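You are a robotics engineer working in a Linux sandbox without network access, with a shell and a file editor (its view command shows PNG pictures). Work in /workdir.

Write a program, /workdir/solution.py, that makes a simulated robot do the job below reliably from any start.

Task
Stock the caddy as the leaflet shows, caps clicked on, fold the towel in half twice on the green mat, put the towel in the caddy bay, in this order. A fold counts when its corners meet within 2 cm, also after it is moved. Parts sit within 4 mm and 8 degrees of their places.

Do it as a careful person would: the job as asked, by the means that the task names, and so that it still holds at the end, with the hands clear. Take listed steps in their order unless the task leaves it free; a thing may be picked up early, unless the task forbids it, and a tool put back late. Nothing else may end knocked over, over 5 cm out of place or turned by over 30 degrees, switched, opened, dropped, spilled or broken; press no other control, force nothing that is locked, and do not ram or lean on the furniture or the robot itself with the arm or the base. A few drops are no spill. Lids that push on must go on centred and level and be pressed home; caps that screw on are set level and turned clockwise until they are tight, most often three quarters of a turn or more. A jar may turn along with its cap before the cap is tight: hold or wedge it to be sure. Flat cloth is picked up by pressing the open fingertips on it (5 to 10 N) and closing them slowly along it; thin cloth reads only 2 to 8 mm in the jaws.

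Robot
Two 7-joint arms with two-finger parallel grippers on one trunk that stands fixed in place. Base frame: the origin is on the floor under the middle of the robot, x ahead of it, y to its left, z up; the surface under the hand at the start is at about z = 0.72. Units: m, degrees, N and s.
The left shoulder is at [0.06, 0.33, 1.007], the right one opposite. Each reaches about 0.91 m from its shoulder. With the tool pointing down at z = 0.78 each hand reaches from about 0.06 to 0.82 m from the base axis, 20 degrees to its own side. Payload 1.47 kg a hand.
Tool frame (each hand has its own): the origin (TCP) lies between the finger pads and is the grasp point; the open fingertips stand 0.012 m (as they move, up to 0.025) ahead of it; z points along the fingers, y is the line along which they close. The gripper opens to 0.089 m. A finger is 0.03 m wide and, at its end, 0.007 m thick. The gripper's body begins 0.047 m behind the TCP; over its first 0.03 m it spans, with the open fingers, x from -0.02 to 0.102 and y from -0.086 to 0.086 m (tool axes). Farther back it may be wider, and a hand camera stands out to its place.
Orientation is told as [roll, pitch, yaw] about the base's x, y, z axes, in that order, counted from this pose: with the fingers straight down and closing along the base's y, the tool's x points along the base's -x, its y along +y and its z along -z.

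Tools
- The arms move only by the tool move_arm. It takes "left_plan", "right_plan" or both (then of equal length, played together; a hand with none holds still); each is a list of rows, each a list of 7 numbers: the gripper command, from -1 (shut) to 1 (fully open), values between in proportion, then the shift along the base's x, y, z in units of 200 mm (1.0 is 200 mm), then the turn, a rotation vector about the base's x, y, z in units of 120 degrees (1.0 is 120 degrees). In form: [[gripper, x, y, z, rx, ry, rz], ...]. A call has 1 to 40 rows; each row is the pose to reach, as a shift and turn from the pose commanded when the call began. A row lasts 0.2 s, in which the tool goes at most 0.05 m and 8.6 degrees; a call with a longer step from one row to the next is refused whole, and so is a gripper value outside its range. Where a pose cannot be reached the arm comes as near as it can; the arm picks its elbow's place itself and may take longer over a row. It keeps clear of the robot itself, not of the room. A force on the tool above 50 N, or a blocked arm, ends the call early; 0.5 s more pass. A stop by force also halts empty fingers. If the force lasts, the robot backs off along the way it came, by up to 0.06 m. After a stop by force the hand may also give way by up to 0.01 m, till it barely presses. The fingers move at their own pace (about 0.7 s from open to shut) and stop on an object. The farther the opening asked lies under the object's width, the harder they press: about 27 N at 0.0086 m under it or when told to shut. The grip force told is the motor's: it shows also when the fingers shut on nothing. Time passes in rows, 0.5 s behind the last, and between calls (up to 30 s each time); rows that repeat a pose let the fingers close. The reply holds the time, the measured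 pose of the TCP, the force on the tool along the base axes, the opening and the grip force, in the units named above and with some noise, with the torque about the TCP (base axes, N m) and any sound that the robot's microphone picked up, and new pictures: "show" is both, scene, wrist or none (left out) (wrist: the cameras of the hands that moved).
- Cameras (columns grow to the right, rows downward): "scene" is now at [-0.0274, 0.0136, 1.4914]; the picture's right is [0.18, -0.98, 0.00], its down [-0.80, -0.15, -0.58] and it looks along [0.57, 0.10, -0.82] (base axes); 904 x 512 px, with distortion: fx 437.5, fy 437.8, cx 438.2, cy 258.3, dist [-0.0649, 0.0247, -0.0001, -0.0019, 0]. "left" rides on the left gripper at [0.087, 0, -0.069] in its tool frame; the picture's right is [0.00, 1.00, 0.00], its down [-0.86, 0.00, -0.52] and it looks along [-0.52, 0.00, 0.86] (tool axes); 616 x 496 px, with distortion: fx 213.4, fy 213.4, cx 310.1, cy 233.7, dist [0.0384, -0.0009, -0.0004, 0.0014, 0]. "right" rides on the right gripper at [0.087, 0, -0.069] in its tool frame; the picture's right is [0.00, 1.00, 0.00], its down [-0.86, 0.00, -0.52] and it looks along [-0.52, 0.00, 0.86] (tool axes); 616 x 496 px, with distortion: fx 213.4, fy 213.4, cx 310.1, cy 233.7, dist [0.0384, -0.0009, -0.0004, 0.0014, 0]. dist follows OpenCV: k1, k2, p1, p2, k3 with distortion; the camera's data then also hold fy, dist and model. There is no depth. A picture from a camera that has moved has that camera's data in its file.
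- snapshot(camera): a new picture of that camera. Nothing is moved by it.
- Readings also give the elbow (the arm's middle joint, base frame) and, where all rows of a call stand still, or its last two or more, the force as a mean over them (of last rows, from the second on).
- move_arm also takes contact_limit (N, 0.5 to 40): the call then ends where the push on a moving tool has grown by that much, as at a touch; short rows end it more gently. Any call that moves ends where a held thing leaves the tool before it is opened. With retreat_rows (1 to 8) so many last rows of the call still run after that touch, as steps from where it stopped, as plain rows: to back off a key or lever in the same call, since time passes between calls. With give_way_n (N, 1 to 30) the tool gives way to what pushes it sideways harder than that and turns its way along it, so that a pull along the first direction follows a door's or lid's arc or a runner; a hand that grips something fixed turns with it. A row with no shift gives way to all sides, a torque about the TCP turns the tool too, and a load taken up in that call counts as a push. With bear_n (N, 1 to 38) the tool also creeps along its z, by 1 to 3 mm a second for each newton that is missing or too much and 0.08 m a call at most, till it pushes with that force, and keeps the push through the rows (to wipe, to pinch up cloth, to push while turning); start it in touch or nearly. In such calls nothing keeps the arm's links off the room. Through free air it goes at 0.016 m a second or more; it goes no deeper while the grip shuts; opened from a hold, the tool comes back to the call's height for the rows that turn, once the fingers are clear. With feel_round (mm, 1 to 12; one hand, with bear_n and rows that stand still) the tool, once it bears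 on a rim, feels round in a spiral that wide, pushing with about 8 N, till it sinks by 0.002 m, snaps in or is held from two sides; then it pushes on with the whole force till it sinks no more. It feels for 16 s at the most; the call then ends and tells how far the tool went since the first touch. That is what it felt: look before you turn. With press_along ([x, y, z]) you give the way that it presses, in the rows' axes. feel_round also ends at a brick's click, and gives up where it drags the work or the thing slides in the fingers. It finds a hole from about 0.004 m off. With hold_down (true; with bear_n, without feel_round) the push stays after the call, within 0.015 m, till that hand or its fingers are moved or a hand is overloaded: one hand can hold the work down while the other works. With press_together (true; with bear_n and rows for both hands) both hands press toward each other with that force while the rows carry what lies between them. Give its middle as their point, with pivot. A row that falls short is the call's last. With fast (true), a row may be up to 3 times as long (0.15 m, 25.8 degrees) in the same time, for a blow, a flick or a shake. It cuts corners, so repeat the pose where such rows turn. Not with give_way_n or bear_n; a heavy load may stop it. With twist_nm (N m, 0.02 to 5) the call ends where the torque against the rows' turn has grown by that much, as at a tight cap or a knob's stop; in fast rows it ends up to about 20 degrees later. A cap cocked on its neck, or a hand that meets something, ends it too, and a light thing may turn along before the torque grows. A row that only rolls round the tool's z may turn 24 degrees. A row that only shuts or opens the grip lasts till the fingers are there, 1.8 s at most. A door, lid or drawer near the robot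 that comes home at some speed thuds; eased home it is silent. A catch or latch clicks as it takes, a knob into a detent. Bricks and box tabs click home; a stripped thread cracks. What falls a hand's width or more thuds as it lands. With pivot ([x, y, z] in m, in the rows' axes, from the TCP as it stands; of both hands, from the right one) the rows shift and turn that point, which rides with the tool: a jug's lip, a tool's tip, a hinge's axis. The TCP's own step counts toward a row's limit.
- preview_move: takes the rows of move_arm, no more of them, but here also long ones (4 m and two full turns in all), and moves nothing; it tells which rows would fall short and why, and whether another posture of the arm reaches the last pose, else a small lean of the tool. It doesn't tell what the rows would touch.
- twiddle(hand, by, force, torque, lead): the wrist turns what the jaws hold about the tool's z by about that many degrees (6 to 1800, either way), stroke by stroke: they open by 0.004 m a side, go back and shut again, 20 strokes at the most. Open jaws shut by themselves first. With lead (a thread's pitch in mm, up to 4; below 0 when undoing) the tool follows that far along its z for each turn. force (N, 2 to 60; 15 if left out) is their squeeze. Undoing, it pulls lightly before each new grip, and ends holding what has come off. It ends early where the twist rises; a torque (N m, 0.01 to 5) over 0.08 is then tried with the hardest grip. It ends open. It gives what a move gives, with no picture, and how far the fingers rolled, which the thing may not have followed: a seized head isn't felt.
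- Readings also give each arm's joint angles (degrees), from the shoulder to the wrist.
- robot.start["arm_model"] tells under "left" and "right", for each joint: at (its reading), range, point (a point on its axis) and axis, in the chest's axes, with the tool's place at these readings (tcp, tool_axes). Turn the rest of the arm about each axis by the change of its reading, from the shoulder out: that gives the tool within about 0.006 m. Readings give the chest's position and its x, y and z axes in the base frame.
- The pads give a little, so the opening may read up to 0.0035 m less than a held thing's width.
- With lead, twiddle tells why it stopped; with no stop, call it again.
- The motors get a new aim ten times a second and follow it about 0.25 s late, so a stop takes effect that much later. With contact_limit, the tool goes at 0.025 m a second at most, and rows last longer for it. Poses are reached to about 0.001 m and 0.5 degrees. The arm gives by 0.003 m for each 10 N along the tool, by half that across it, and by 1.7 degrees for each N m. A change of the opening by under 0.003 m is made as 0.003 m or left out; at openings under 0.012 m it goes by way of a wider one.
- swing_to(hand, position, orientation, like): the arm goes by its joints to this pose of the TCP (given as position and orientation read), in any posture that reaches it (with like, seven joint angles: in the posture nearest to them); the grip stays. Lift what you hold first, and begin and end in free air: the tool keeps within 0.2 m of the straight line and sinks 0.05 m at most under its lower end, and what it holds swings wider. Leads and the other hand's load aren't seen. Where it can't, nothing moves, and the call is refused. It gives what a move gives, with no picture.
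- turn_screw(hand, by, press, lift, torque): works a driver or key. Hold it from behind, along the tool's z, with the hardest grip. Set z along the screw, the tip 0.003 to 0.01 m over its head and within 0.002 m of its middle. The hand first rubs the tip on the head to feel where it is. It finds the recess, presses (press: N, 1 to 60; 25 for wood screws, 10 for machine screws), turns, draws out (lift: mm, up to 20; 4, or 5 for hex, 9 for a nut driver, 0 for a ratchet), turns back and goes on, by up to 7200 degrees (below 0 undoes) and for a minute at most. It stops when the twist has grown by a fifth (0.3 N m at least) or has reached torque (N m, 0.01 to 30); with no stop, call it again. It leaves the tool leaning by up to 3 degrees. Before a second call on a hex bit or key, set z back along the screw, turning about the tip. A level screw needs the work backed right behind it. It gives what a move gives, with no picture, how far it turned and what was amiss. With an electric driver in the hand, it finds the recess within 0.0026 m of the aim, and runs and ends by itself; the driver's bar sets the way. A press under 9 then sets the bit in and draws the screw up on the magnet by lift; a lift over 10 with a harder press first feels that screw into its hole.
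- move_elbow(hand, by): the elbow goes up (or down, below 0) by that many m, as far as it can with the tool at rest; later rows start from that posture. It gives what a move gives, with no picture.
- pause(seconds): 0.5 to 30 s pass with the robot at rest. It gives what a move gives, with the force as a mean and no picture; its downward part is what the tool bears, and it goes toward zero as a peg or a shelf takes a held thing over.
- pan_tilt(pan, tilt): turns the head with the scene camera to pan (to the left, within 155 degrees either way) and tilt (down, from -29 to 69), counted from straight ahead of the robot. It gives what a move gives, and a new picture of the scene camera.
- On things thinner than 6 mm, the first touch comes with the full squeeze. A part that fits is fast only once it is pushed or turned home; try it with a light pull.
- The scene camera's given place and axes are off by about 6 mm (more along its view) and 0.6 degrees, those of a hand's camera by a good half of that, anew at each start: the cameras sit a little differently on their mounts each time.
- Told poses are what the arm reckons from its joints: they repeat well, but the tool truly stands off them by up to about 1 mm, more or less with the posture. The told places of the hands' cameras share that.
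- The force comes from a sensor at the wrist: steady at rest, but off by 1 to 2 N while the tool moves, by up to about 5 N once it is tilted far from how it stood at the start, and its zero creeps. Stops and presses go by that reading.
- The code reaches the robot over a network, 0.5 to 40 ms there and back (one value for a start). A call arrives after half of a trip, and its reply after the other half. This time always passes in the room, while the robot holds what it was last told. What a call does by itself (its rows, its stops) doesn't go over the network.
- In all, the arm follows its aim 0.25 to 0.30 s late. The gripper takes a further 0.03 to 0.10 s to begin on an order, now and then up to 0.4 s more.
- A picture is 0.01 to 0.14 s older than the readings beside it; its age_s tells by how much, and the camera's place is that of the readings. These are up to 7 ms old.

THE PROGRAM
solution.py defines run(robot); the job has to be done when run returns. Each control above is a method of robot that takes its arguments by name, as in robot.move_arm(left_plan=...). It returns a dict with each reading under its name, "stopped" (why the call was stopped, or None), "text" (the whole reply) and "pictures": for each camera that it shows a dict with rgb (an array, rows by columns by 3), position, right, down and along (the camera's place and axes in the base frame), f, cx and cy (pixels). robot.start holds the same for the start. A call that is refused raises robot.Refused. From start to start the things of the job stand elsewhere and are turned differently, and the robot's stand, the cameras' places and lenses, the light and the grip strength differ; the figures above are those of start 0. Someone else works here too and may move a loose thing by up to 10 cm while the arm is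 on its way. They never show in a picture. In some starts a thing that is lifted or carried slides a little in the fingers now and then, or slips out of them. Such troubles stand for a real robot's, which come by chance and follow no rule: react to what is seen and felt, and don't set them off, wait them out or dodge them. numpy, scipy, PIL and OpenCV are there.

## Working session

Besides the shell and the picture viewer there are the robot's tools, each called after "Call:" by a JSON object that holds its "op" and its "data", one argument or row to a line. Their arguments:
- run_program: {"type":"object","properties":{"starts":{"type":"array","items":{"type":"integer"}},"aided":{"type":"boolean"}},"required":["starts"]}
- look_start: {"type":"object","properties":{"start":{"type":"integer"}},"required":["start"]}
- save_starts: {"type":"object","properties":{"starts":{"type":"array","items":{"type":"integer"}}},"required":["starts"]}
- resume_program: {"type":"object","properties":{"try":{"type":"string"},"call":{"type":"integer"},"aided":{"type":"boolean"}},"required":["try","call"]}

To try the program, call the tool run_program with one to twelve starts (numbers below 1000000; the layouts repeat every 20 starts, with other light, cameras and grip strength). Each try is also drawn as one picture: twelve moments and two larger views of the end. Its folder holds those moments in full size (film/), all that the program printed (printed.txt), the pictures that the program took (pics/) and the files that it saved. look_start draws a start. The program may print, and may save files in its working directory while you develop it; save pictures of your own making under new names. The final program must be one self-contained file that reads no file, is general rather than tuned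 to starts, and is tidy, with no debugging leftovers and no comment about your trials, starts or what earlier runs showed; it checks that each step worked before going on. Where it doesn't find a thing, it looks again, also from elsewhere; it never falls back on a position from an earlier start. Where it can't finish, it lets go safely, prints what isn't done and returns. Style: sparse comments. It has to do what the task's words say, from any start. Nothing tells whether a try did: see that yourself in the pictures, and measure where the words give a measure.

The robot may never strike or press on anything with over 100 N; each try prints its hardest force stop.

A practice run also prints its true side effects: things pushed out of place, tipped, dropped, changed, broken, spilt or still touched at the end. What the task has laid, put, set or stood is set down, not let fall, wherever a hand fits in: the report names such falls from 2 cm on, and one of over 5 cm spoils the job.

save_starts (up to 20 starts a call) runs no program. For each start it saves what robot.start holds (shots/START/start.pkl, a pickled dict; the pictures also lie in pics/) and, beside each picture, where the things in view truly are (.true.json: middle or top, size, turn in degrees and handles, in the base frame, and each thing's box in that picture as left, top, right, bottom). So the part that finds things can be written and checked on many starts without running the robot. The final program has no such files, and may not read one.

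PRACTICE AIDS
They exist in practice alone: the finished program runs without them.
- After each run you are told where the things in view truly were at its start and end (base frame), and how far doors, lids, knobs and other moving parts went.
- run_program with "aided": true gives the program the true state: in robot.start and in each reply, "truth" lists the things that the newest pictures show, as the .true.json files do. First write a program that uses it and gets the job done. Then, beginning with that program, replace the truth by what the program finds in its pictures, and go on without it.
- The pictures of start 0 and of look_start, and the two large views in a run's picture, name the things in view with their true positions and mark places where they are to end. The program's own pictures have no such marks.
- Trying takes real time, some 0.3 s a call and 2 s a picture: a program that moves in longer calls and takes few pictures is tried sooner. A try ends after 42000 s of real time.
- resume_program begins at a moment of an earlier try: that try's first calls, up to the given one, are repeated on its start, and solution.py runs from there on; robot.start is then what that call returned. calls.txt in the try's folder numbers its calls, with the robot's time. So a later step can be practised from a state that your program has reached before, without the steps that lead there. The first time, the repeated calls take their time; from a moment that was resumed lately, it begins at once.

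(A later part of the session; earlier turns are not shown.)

```bash
cd /workdir; cat src/20_caddy.py; cat dev/lib.py dev/steps.py dev/tsheet.py; ls; ls runs 2>/dev/null | tail -30
```

```text
# ---------------------------------------------------------------- the caddy

# Caddy axes: u toward the row of large holes, v toward the bay. Holes as (u, v, radius), after the leaflet.
HOLES = {
    'can': (0.072, -0.0693, 0.0277), 'pot': (0.072, -0.1395, 0.0267),
    'blue bottle': (0.0, -0.0693, 0.0207), 'green bottle': (0.0, -0.1395, 0.0207),
    'swab tube': (-0.0701, -0.0571, 0.0155), 'brush': (-0.0701, -0.1032, 0.0135), 'remover': (-0.0701, -0.1493, 0.0155),
}
CADDY_HALF = np.array([0.116, 0.175])
CADDY_TOP = TABLE + 0.036
CADDY_FLOOR = TABLE + 0.005
PLATE = np.array([0.0, -0.104])
BAY = np.array([0.0, 0.070])
BAY_HALF = np.array([0.111, 0.1])


class Caddy:
    def __init__(self, x, y, yaw):
        self.xy, self.yaw = np.array([x, y], float), float(yaw)

    def world(self, uv):
        return self.xy + np.asarray(uv, float) @ turn2(self.yaw).T

    def local(self, xy):
        return (np.asarray(xy, float) - self.xy) @ turn2(self.yaw)

    def hole(self, name):
        return self.world(HOLES[name][:2])

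    def ground(self, xy):
        """The height of what a thing at these places rests on."""
        uv = self.local(xy)
        sunk = (np.abs(uv - BAY) < BAY_HALF).all(-1)
        return np.where((np.abs(uv) > CADDY_HALF).any(-1), TABLE, np.where(sunk, CADDY_FLOOR, CADDY_TOP))


def lifted(xy, z):
    return np.concatenate([xy, np.broadcast_to(z, xy.shape[:-1])[..., None]], -1)


def level_grid(centre, half, cell, z):
    xs, ys = (np.arange(c - h, c + h + cell / 2, cell) for c, h in zip(centre, np.broadcast_to(half, 2)))
    return lifted(np.stack(np.meshgrid(xs, ys, indexing='ij'), -1), z)


def log_grey(view, blur=0.7):
    return np.log(cv2.GaussianBlur(view.rgb.astype(np.float32).mean(2), (0, 0), blur) + 6)


def spot_caddy(view, centre, half, yaws):
    """Match the pattern of holes in a picture; returns the caddy and the match (up to 1)."""
    cell = 0.002
    grid = level_grid(centre, np.add(half, 0.14), cell, CADDY_TOP)
    image = view.sample(log_grey(view), grid, 5.5)
    patch = level_grid((0, 0), 0.14, cell, 0)[..., :2]
    best = (-1.0, None)
    for yaw in yaws:
        uv = patch @ turn2(yaw) + PLATE
        plate = ((np.abs(uv[..., 0]) < 0.109) & (np.abs(uv[..., 1] - PLATE[1]) < 0.066)).astype(np.float32)
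        depth = np.max([1 - (np.hypot(uv[..., 0] - u, uv[..., 1] - v) / r) ** 4 for u, v, r in HOLES.values()], 0)
        shape = -np.clip(depth, 0, 1).astype(np.float32)
        shape = (shape - (shape * plate).sum() / plate.sum()) * plate
        total, squares = (cv2.matchTemplate(power, plate, cv2.TM_CCORR) for power in (image - 4, (image - 4) ** 2))
        spread = np.maximum(squares - total ** 2 / plate.sum(), 0.01 * plate.sum())
        match = cv2.matchTemplate(image - 4, shape, cv2.TM_CCORR) / np.sqrt(spread * (shape ** 2).sum())
        i, j = np.unravel_index(match.argmax(), match.shape)
        if match[i, j] > best[0]:
            middle = grid[i + len(patch) // 2, j + len(patch) // 2, :2]
            best = (float(match[i, j]), Caddy(*(middle - turn2(yaw) @ PLATE), yaw))
    return best[1], best[0]


def peak_offsets(response, offsets):
    """Where each row of responses peaks, between samples, and how high."""
    index = np.clip(response.argmax(1), 1, response.shape[1] - 2)
    before, top, after = (response[np.arange(len(response)), index + k] for k in (-1, 0, 1))
    shift = np.clip(0.5 * (before - after) / np.minimum(before - 2 * top + after, -1e-9), -1, 1)
    return offsets[index] + shift * (offsets[1] - offsets[0]), np.where(np.abs(shift) < 1, top, 0)


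def hole_rims(view, caddy, names, reach):
    """Pixels on the rims of the named holes, each with its hole's (u, v, radius)."""
    grey = log_grey(view)
    ring = np.array([toward(a) for a in range(0, 360, 8)])
    offsets = np.linspace(-reach, reach, 25)
    pixels, holes = [np.zeros((0, 2))], [np.zeros((0, 3))]
    for name in names:
        centre, radius = caddy.hole(name), HOLES[name][2]
        inner, outer = (view.sample(grey, lifted(centre + ring[:, None] * (radius + offsets + d)[:, None], CADDY_TOP), 9)
                        for d in (-0.0006, 0.0006))
        offset, strength = peak_offsets(outer - inner, offsets)
        rim = view.project(lifted(centre + ring * (radius + offset)[:, None], CADDY_TOP))
        keep = (strength > 0.06) & (np.maximum(inner, outer).max(1) < 8) & in_sight(view, rim)
        pixels.append(rim[keep])
        holes.append(np.tile(HOLES[name], (keep.sum(), 1)))
    return np.vstack(pixels), np.vstack(holes)


def in_sight(view, pixels):
    """Whether pixels lie in the picture and, for a hand camera, clear of the hand."""
    height, width = view.rgb.shape[:2]
    x, y = ((pixels - view.centre) / view.f).transpose(-1, *range(pixels.ndim - 1))
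    inside = (pixels[..., 0] > 2) & (pixels[..., 0] < width - 3) & (pixels[..., 1] > 2) & (pixels[..., 1] < height - 3)
    if view.gap is None:
        return inside
    inner = (view.gap / 2 - 0.003) / 0.132
    between = (np.abs(x) < inner) & (y < 0.78)
    beside = y < 0.08 + 0.5 * (np.abs(x) - inner - 0.2).clip(0, 1)
    return inside & (between | beside)


def fit_caddy(views, caddy, names, calibrate=False):
    """Refine the caddy's pose on hole rims, and with calibrate the camera's mounting error too.

    Returns the caddy, the mounting error and the share of rim points that agree."""
    state = np.r_[caddy.xy, math.radians(caddy.yaw), views[0].fix]
    prior, free = state.copy(), 9 if calibrate else 3
    spread = np.array([0.02, 0.02, 0.1, 0.004, 0.004, 0.004, 0.007, 0.007, 0.007])

    def unpack(values):
        full = np.r_[values, state[free:]]
        return Caddy(full[0], full[1], math.degrees(full[2])), [view.with_fix(full[3:]) for view in views]

    def misfit(values, rims):
        caddy, fixed = unpack(values)
        errors = [np.linalg.norm(caddy.local(view.on_level(pixels, CADDY_TOP)[:, :2]) - holes[:, :2], axis=1) - holes[:, 2]
                  for view, (pixels, holes) in zip(fixed, rims) if len(pixels)]
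        return np.concatenate([*errors, (values - prior[:free]) / spread[:free] * 0.0005])

    share = 0.0
    for reach in (0.008, 0.005, 0.0025, 0.0015):
        caddy, fixed = unpack(state[:free])
        rims = [hole_rims(view, caddy, names, reach) for view in fixed]
        state[:free] = optimize.least_squares(misfit, state[:free], args=(rims,), loss='cauchy', f_scale=reach / 5,
                                              x_scale=spread[:free], max_nfev=20).x
        share = (np.abs(misfit(state[:free], rims)[:-free]) < 0.0007).sum() / (45 * len(names) * len(views))
    return unpack(state[:free])[0], state[3:], share

import glob,pickle,json,sys,os,time,re
for _f in sorted(glob.glob('/workdir/src/[0-8]*.py')): exec(compile(open(_f).read(),_f,'exec'))
def save(n,im): cv2.imwrite('/workdir/tmp/'+n+'.png',np.ascontiguousarray(im[...,::-1]) if im.ndim==3 else im)
def tile(ims,cols):
    H=max(i.shape[0] for i in ims);W=max(i.shape[1] for i in ims)
    ims=[cv2.copyMakeBorder(i,0,H-i.shape[0],0,W-i.shape[1],0) for i in ims]
    while len(ims)%cols: ims.append(ims[0]*0)
    return np.vstack([np.hstack(ims[k:k+cols]) for k in range(0,len(ims),cols)])
def load(path):
    p=json.load(open(path[:-4]+'.json')); p['rgb']=cv2.imread(path)[...,::-1].copy(); return p
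def runs(prefix): return sorted(glob.glob(f'/workdir/runs/{prefix}_start*'),key=lambda d:int(d.split('start')[-1]))
NAMES={'air duster can':'can','wipes pot':'pot','blue spray bottle':'blue bottle','green spray bottle':'green bottle','swab tube':'swab tube','keyboard brush':'brush','label remover bottle':'remover','blue spray cap':'blue cap','green spray cap':'green cap','red spray cap':'red cap','teal pot lid':'lid'}
def shots(d):
    S=pickle.load(open(d+'/shots.pkl','rb')); P=[f for f in sorted(glob.glob(d+'/pics/*.png')) if not os.path.basename(f).startswith('000_')]
    for s,f in zip(S,P): s['file']=f; s['T']={NAMES.get(n,n):t for n,t in s['truth'].items()}
    return S
def view_of(s): return View(load(s['file']),s['fix'],s['gap'])
def pictures(d):
    """(call, time, camera, file) of each snapshot of a run"""
    calls=[l.split() for l in open(d+'/calls.txt') if l[0].isdigit()]
    fs=sorted((f for f in glob.glob(d+'/pics/*.png') if not os.path.basename(f).startswith('000_')),key=lambda f:int(os.path.basename(f).split('_')[0]))
    snaps=[c for c in calls if c[3]=='snapshot'][-len(fs):]
    return [(int(c[0]),float(c[1]),f.split('_')[-1][:-4],f) for c,f in zip(snaps,fs)]
#!/usr/bin/env python3
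# steps.py run : scene picture at each STEP of every start
exec(open('/workdir/dev/lib.py').read())
rows=[]; cell=float(sys.argv[2]) if len(sys.argv)>2 else .0026
for d in runs(sys.argv[1]):
    if not os.path.exists(d+'/states.pkl'): continue
    St=pickle.load(open(d+'/states.pkl','rb')); P=[p for p in pictures(d) if p[2]=='scene']
    ims=[]
    for s in St+[None]:
        n,t,_,f=next(p for p in P if p[1]>=s['t']-0.11) if s else P[-1]
        s=s or dict(St[-1],folds='e',smoothed='')
        v=View(load(f),np.array(s['fix']['scene']))
        g=level_grid(np.array(s['mat'][:2])+[0,-.01],(.25,.25),cell,MAT)[::-1,::-1]
        im=np.ascontiguousarray(v.sample(v.rgb,g)); cv2.putText(im,f"{d.split('start')[-1]}:c{n} f{s['folds']} s{s['smoothed']}",(2,12),0,0.42,(255,255,255),1); ims.append(im)
    rows.append(ims)
n=max(map(len,rows)); save('a',tile([r[k] if k<len(r) else r[0]*0 for r in rows for k in range(n)],n))
#!/usr/bin/env python3
# tsheet.py run cols scale camera-regex t0 t1 : pictures between two robot times
exec(open('/workdir/dev/lib.py').read())
pre,cols,sc,pat,t0,t1=sys.argv[1],int(sys.argv[2]),float(sys.argv[3]),sys.argv[4],float(sys.argv[5]),float(sys.argv[6])
ims=[]
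for d in sorted(glob.glob(f'/workdir/runs/{pre}*')):
    for n,t,cam,f in pictures(d):
        if t0<=t<=t1 and re.search(pat,cam):
            im=cv2.imread(f)[...,::-1]
            if cam=='scene': im=cv2.resize(im[40:412,120:582],(616,496))
            im=cv2.resize(im,None,fx=sc,fy=sc,interpolation=cv2.INTER_AREA if sc<1 else cv2.INTER_CUBIC)
            cv2.putText(im,f"{d.split('start')[-1]}:c{n} t{t:.0f} {cam}",(4,14),0,0.45,(255,0,0),1); ims.append(im)
save('a',tile(ims,cols)); print(len(ims))
__pycache__
dev
old
pics
runs
shots
solution.py
src
start0
tmp
016_start104
016_start106
016_start109
016_start112
016_start117
017_start106
018_start2
019_start2
020_start2
021_start2
022_start2
023_start2
024_start2
025_start2
026_start2
027_start2
028_start2
029_start2
030_start2
031_start2
032_start120
032_start121
032_start122
032_start124
032_start126
032_start130
032_start133
032_start134
032_start135
032_start137
```

```bash
cd /workdir; for s in 121 130 135 137 134; do echo "=== $s"; sed -n '1,/STOCKED/p' runs/032_start$s/log.txt | grep -v "foot over\|  caddy\|pushed\|  seen" | cut -c1-260 | head -70; done
```

```text
=== 121
caddy [ 0.688  -0.1461] -1.96 0.8802818655967712 0.7437641723356009 [-0.0029, 0.0, 0.0031, -0.0011, 0.0029, 0.0016] 24.8
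 found can [-0.0 2.7 0.5 tilt 0] [0. 0. 1.] 0.89
plan pot pitch 0 foot [0.    0.    0.063] -165 -165 [ 0.755 -0.288  0.725] [0. 0. 1.]
plan can pitch 30 foot [-0.054  0.     0.104] -165 -165 [ 0.758 -0.218  0.725] [0. 0. 1.]
  ## MOVED pot [0.755, -0.288, 0.822] -> [0.755, -0.288, 0.766] tilt 0 yaw 5.0 5.0 between 48.5 58.9
   !! 67.4 ['heard: thud', 'stopped in row 7 (right hand): the held thing left the tool; the commanded pose is now the measured one'] [[-5, 9, 36, 120, -29, 27, 38]]
MISSED the can slipped out
 found can [0.6 3.5 -1.6 tilt 90] [0.2 1.  0. ] 1.27
 inspected can [0.2 2.8 -0.7 tilt 90] [ 0.18  0.98 -0.04] 1.29
plan can pitch -90 foot [0.072 0.    0.013] -270 -195 [ 0.771 -0.076  0.751] [-1.  0.  0.]
 inspected can [-2.1 0.5 -0.8 tilt 90] [-1.   -0.01 -0.06] 1.34
plan can pitch 45 foot [-0.076  0.     0.089] 0 -165 [ 0.69  -0.076  0.725] [0. 0. 1.]
MISSED the can is not where it was
 found can [-286.8 -240.9 49.5 tilt 90] [0. 0. 1.] 0.46
 guess can [19.2 -5.6 -11.8 tilt 90] 1.5
 inspected can [-1.1 0.4 -0.8 tilt 90] [-1.   -0.   -0.04] 1.34
plan can pitch 45 foot [-0.076  0.     0.089] 0 -165 [ 0.69  -0.076  0.725] [0. 0. 1.]
MISSED the can is not where it was
 found can [-285.4 -239.9 49.5 tilt 90] [0. 0. 1.] 0.47
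 guess can [15.1 -5.1 -8.1 tilt 90] 1.5
 inspected can [-0.9 0.5 -1.7 tilt 90] [-1.   -0.01 -0.04] 1.31
plan can pitch 45 foot [-0.076  0.     0.089] 0 -165 [ 0.69  -0.076  0.725] [0. 0. 1.]
MISSED the can is not where it was
 found can [-285.8 -238.3 49.5 tilt 90] [0. 0. 1.] 0.46
 guess can [8.0 -4.7 -1.3 tilt 90] 1.47
 inspected can [-1.6 0.2 -1.8 tilt 90] [-1.   -0.01 -0.02] 1.31
plan can pitch 45 foot [-0.076  0.     0.089] 0 -165 [ 0.69  -0.076  0.725] [0. 0. 1.]
MISSED the can is not where it was
 found can [-285.8 -238.3 49.5 tilt 90] [0. 0. 1.] 0.47
 guess can [14.5 -4.9 -7.6 tilt 90] 1.5
 inspected can [-1.4 0.3 -0.5 tilt 90] [-1.   -0.01 -0.02] 1.32
plan can pitch 45 foot [-0.076  0.     0.089] 0 -165 [ 0.69  -0.076  0.725] [0. 0. 1.]
MISSED the can is not where it was
 found can [-285.2 -239.5 49.5 tilt 90] [0. 0. 1.] 0.47
 guess can [14.2 -5.3 -7.5 tilt 90] 1.49
 inspected can [-1.5 0.3 -1.4 tilt 90] [-1.   -0.   -0.03] 1.33
plan can pitch 45 foot [-0.076  0.     0.089] 0 -165 [ 0.69  -0.076  0.725] [0. 0. 1.]
MISSED the can is not where it was
 found can [-285.8 -238.3 49.5 tilt 90] [0. 0. 1.] 0.47
FAILED the can could not be put in its place
STOCKED 383.7
=== 130
caddy [ 0.7546 -0.104 ] 1.65 0.8912661671638489 0.6485260770975056 [0.0002, -0.0022, 0.0055, 0.0082, 0.0048, 0.0037] 26.1
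 found can [-0.4 1.4 0.5 tilt 0] [0. 0. 1.] 0.91
plan pot pitch 15 foot [-0.014  0.     0.065] -165 -165 [ 0.831 -0.241  0.725] [0. 0. 1.]
plan can pitch 30 foot [-0.054  0.     0.104] -165 -165 [ 0.829 -0.171  0.725] [0. 0. 1.]
  ## MOVED pot [0.83, -0.241, 0.822] -> [0.831, -0.241, 0.766] tilt 0 yaw -11.0 -11.0 between 51.2 63.5
plan lid pitch 30 foot [-0.01   0.     0.029] -60 -135 [ 0.831 -0.241  0.796] [0. 0. 1.]
  ## MOVED can [0.829, -0.171, 0.862] -> [0.829, -0.172, 0.806] tilt 0 yaw -1.0 -1.0 between 73.2 86.1
plan red cap pitch 30 foot [-0.015  0.     0.04 ] -195 -195 [ 0.829 -0.171  0.865] [0. 0. 1.]
   !! 113.1 ['right hand out of reach, approached as far as the arm can: row 2 (row 2: the arm is stretched; short by 0.033 m and 0.0 degrees)'] [[1, 70, 9, 24, 5, 71, -43]]
MISSED the hand did not get there
   !! 113.9 ['right hand out of reach, approached as far as the arm can: row 1 (row 1: the arm is stretched; short by 0.019 m and 0.0 degrees)'] [[1, 69, 9, 24, 5, 72, -43]]
  ## MOVED lid [0.829, -0.241, 0.84] -> [0.829, -0.241, 0.804] tilt 0 yaw 163.0 163.0 between 95.0 116.7
 found swab tube [-0.8 0.2 0.0 tilt 0] [0. 0. 1.] 0.91
plan red cap pitch 30 foot [-0.015  0.     0.04 ] -195 -195 [ 0.829 -0.171  0.865] [0. 0. 1.]
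plan green bottle pitch 15 foot [-0.015  0.     0.068] -180 -180 [ 0.759 -0.243  0.725] [0. 0. 1.]
  ## MOVED red cap [0.828, -0.171, 0.924] -> [0.829, -0.171, 0.878] tilt 0 yaw -71.0 -71.0 between 135.6 154.5
plan blue bottle pitch 15 foot [-0.015  0.     0.068] -225 -225 [ 0.757 -0.173  0.725] [0. 0. 1.]
  ## MOVED green bottle [0.758, -0.243, 0.833] -> [0.758, -0.243, 0.777] tilt 0 yaw -45.0 -45.0 between 164.0 174.1
plan green cap pitch 15 foot [-0.007  0.     0.041] -165 -165 [ 0.759 -0.243  0.808] [0. 0. 1.]
  ## MOVED blue bottle [0.757, -0.174, 0.834] -> [0.756, -0.173, 0.777] tilt 0 yaw -2.0 -2.0 between 183.3 194.4
plan blue cap pitch 15 foot [-0.007  0.     0.041] -165 -165 [ 0.757 -0.173  0.808] [0. 0. 1.]
   !! 217.3 ['right hand out of reach, approached as far as the arm can: row 2 (row 2: the arm is stretched; short by 0.018 m and 0.0 degrees)'] [[5, 65, 9, 24, -8, 92, -6]]
MISSED the hand did not get there
   !! 218.6 ['right hand out of reach, approached as far as the arm can: row 1 (row 1: the arm is stretched; short by 0.032 m and 0.0 degrees)'] [[5, 64, 9, 24, -8, 92, -6]]
  ## MOVED green cap [0.757, -0.244, 0.867] -> [0.759, -0.243, 0.821] tilt 0 yaw -139.0 -138.0 between 201.7 220.9
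plan blue cap pitch 15 foot [-0.007  0.     0.041] -165 -165 [ 0.757 -0.173  0.808] [0. 0. 1.]
plan remover pitch 0 foot [0.    0.    0.062] -165 -165 [ 0.689 -0.255  0.725] [0. 0. 1.]
  ## MOVED blue cap [0.755, -0.173, 0.867] -> [0.757, -0.173, 0.821] tilt 0 yaw 153.0 152.0 between 237.0 255.6
   !! 263.2 ['heard: thud', 'stopped in row 10 (right hand): the held thing left the tool; the commanded pose is now the measured one'] [[6, 27, 8, 89, -4, 64, 0]]
MISSED the remover slipped out
 found remover [0.1 -0.0 -2.8 tilt 90] [-0.1  1.  -0. ] 1.33
 found swab tube [-1.0 0.2 0.0 tilt 0] [0. 0. 1.] 0.88
 inspected remover [0.2 -0.5 -3.0 tilt 90] [-0.11  0.99  0.05] 1.32
plan remover pitch -70 foot [0.032 0.    0.034] -270 -180 [ 0.79  -0.034  0.739] [-1.  0.  0.]
 inspected remover [0.5 -0.0 -1.8 tilt 90] [-1. -0.  0.] 1.27
plan remover pitch 58 foot [-0.044  0.     0.05 ] 0 -135 [ 0.753 -0.034  0.725] [0. 0. 1.]
MISSED the remover is not where it was
 found remover [-276.8 -270.2 18.5 tilt 90] [0. 0. 1.] 0.67
 found swab tube [-1.2 0.4 0.0 tilt 0] [0. 0. 1.] 0.96
 guess remover [4.8 1.5 1.3 tilt 90] 1.32
 inspected remover [0.5 0.1 -0.8 tilt 90] [-1.    0.    0.01] 1.24
plan remover pitch 58 foot [-0.044  0.     0.05 ] 0 -135 [ 0.753 -0.034  0.725] [0. 0. 1.]
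   !! 369.3 ['heard: thud', 'stopped in row 22 (right hand): the held thing left the tool; the commanded pose is now the measured one'] [[-17, 45, 46, 103, 1, -6, -53]]
MISSED the remover slipped out
 found remover [-311.6 -209.2 18.5 tilt 90] [0. 0. 1.] 0.67
 found swab tube [-1.2 0.4 0.0 tilt 0] [0. 0. 1.] 0.97
 guess remover [0.3 0.5 -0.7 tilt 90] 1.32
 inspected remover [0.9 0.7 -1.2 tilt 90] [-0.37 -0.93 -0.03] 1.27
FAILED there is no room to take the remover
STOCKED 403.1
=== 135
caddy [ 0.6512 -0.1263] 357.73 0.8691771626472473 0.7165532879818595 [-0.0048, 0.0005, 0.0076, 0.0014, -0.0037, -0.0001] 25.0
 found pot [-128.6 269.8 -20.4 tilt 0] [-0.1  1.  -0.1] 0.8
Traceback (most recent call last):
  File "solution.py", line 1820, in run
    S.stock()
    ~~~~~~~^^
  File "solution.py", line 1677, in stock
    self.find_parts()
    ~~~~~~~~~~~~~~~^^
  File "solution.py", line 1427, in find_parts
    doubtful += [body] * (fit < 0.85 or not body.upright)
                ~~~~~~~^~~~~~~~~~~~~~~~~~~~~~~~~~~~~~~~~~
TypeError: can't multiply sequence by non-int of type 'numpy.bool'

STOCKED 32.2
=== 137
caddy [ 0.6455 -0.3077] 1.22 0.8655481934547424 0.7786848072562358 [0.0013, -0.0019, -0.0065, -0.001, -0.0035, 0.0024] 25.2
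plan pot pitch 0 foot [0.    0.    0.063] -165 -165 [ 0.72  -0.446  0.725] [0. 0. 1.]
plan can pitch 30 foot [-0.054  0.     0.104] -165 -165 [ 0.719 -0.375  0.725] [0. 0. 1.]
  ## MOVED pot [0.719, -0.446, 0.822] -> [0.72, -0.446, 0.766] tilt 0 yaw -11.0 -11.0 between 46.5 56.5
plan lid pitch 0 foot [0.    0.    0.026] -135 -135 [ 0.72  -0.446  0.796] [0. 0. 1.]
  ## MOVED can [0.719, -0.376, 0.862] -> [0.72, -0.376, 0.806] tilt 0 yaw -7.0 -7.0 between 66.3 76.8
plan red cap pitch 15 foot [-0.007  0.     0.041] -135 -165 [ 0.719 -0.375  0.865] [0. 0. 1.]
  ## MOVED lid [0.719, -0.446, 0.84] -> [0.719, -0.445, 0.804] tilt 0 yaw -79.0 -79.0 between 85.2 102.9
plan green bottle pitch 0 foot [0.    0.    0.067] -165 -165 [ 0.648 -0.447  0.725] [0. 0. 1.]
  ## MOVED red cap [0.717, -0.375, 0.925] -> [0.72, -0.376, 0.878] tilt 0 yaw 167.0 166.0 between 109.8 131.1
plan blue bottle pitch 15 foot [-0.015  0.     0.068] -270 -225 [ 0.647 -0.377  0.725] [0. 0. 1.]
  ## MOVED green bottle [0.648, -0.447, 0.833] -> [0.649, -0.447, 0.777] tilt 0 yaw 175.0 175.0 between 140.7 152.3
plan green cap pitch -15 foot [0.007 0.    0.041] -165 -165 [ 0.648 -0.447  0.808] [0. 0. 1.]
  ## MOVED blue bottle [0.647, -0.376, 0.833] -> [0.646, -0.376, 0.777] tilt 0 yaw -41.0 -41.0 between 162.2 173.1
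plan blue cap pitch -15 foot [0.007 0.    0.041] -165 -165 [ 0.647 -0.377  0.808] [0. 0. 1.]
  ## MOVED blue cap [0.431, -0.516, 0.733] -> [0.493, -0.499, 0.734] tilt 0 yaw 69.0 69.0 between 180.7 199.1
  ## MOVED green cap [0.647, -0.447, 0.868] -> [0.649, -0.447, 0.821] tilt 0 yaw -107.0 -113.0 between 180.7 199.1
MISSED the blue cap is not where it was
  ## MOVED blue cap [0.493, -0.499, 0.734] -> [0.502, -0.496, 0.733] tilt 0 yaw 69.0 69.0 between 199.1 203.3
plan blue cap pitch 15 foot [-0.007  0.     0.041] -165 -165 [ 0.647 -0.377  0.808] [0. 0. 1.]
plan remover pitch 0 foot [0.    0.    0.062] -165 -165 [ 0.579 -0.458  0.725] [0. 0. 1.]
  ## MOVED blue cap [0.646, -0.377, 0.867] -> [0.647, -0.376, 0.821] tilt 0 yaw 69.0 68.0 between 219.0 235.8
plan brush pitch 0 foot [0.    0.    0.083] -120 -120 [ 0.578 -0.412  0.725] [0. 0. 1.]
  ## MOVED remover [0.578, -0.458, 0.818] -> [0.579, -0.458, 0.762] tilt 0 yaw 117.0 117.0 between 244.0 253.9
   !! 260.6 ['heard: thud', 'stopped in row 8 (right hand): the held thing left the tool; the commanded pose is now the measured one'] [[-11, 11, 2, 108, -1, 61, -68]]
MISSED the brush slipped out
 found brush [-0.1 -1.2 -1.4 tilt 89] [ 0.2  1.  -0.1] 1.42
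 inspected brush [-0.2 -1.1 -2.7 tilt 89] [ 0.27  0.96 -0.05] 1.41
FAILED there is no room to take the brush
STOCKED 279.9
=== 134
caddy [ 0.7016 -0.3041] 2.89 0.880295991897583 0.6852607709750567 [0.0013, 0.0, -0.004, 0.0015, -0.001, 0.0024] 24.8
 found can [-0.0 3.1 0.5 tilt 0] [0. 0. 1.] 0.93
 found blue cap [1.2 -1.1 0.5 tilt 0] [0. 0. 1.] 0.86
plan pot pitch 15 foot [-0.014  0.     0.065] -165 -165 [ 0.781 -0.44   0.725] [0. 0. 1.]
plan can pitch 30 foot [-0.054  0.     0.104] -165 -165 [ 0.777 -0.37   0.725] [0. 0. 1.]
  ## MOVED pot [0.779, -0.44, 0.821] -> [0.78, -0.439, 0.766] tilt 0 yaw -12.0 -12.0 between 49.3 59.1
plan lid pitch 15 foot [-0.005  0.     0.029] -135 -135 [ 0.781 -0.44   0.796] [0. 0. 1.]
  ## MOVED can [0.776, -0.37, 0.86] -> [0.778, -0.369, 0.806] tilt 0 yaw -18.0 -18.0 between 69.3 79.4
   !! 93.5 ['right hand out of reach, approached as far as the arm can: row 3 (row 3: the arm is stretched; short by 0.004 m and 1.0 degrees)'] [[-15, 66, 21, 22, -10, 86, -53]]
MISSED the hand did not get there
   !! 94.2 ['right hand out of reach, approached as far as the arm can: row 1 (row 1: the arm is stretched; short by 0.017 m and 0.0 degrees)'] [[-15, 65, 21, 23, -10, 86, -52]]
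 found lid None None 0.0
 found blue cap [1.4 -1.1 0.5 tilt 0] [0. 0. 1.] 0.88
 guess lid [40.8 -35.1 -54.4 tilt 0] 1.48
 inspected lid [-15.0 16.7 -40.5 tilt 0] [0. 0. 1.] 0.29
 guess lid [9.2 -34.7 -40.5 tilt 0] 0.26
 guess lid None 0.0
FAILED the lid was not found
STOCKED 125.7
```

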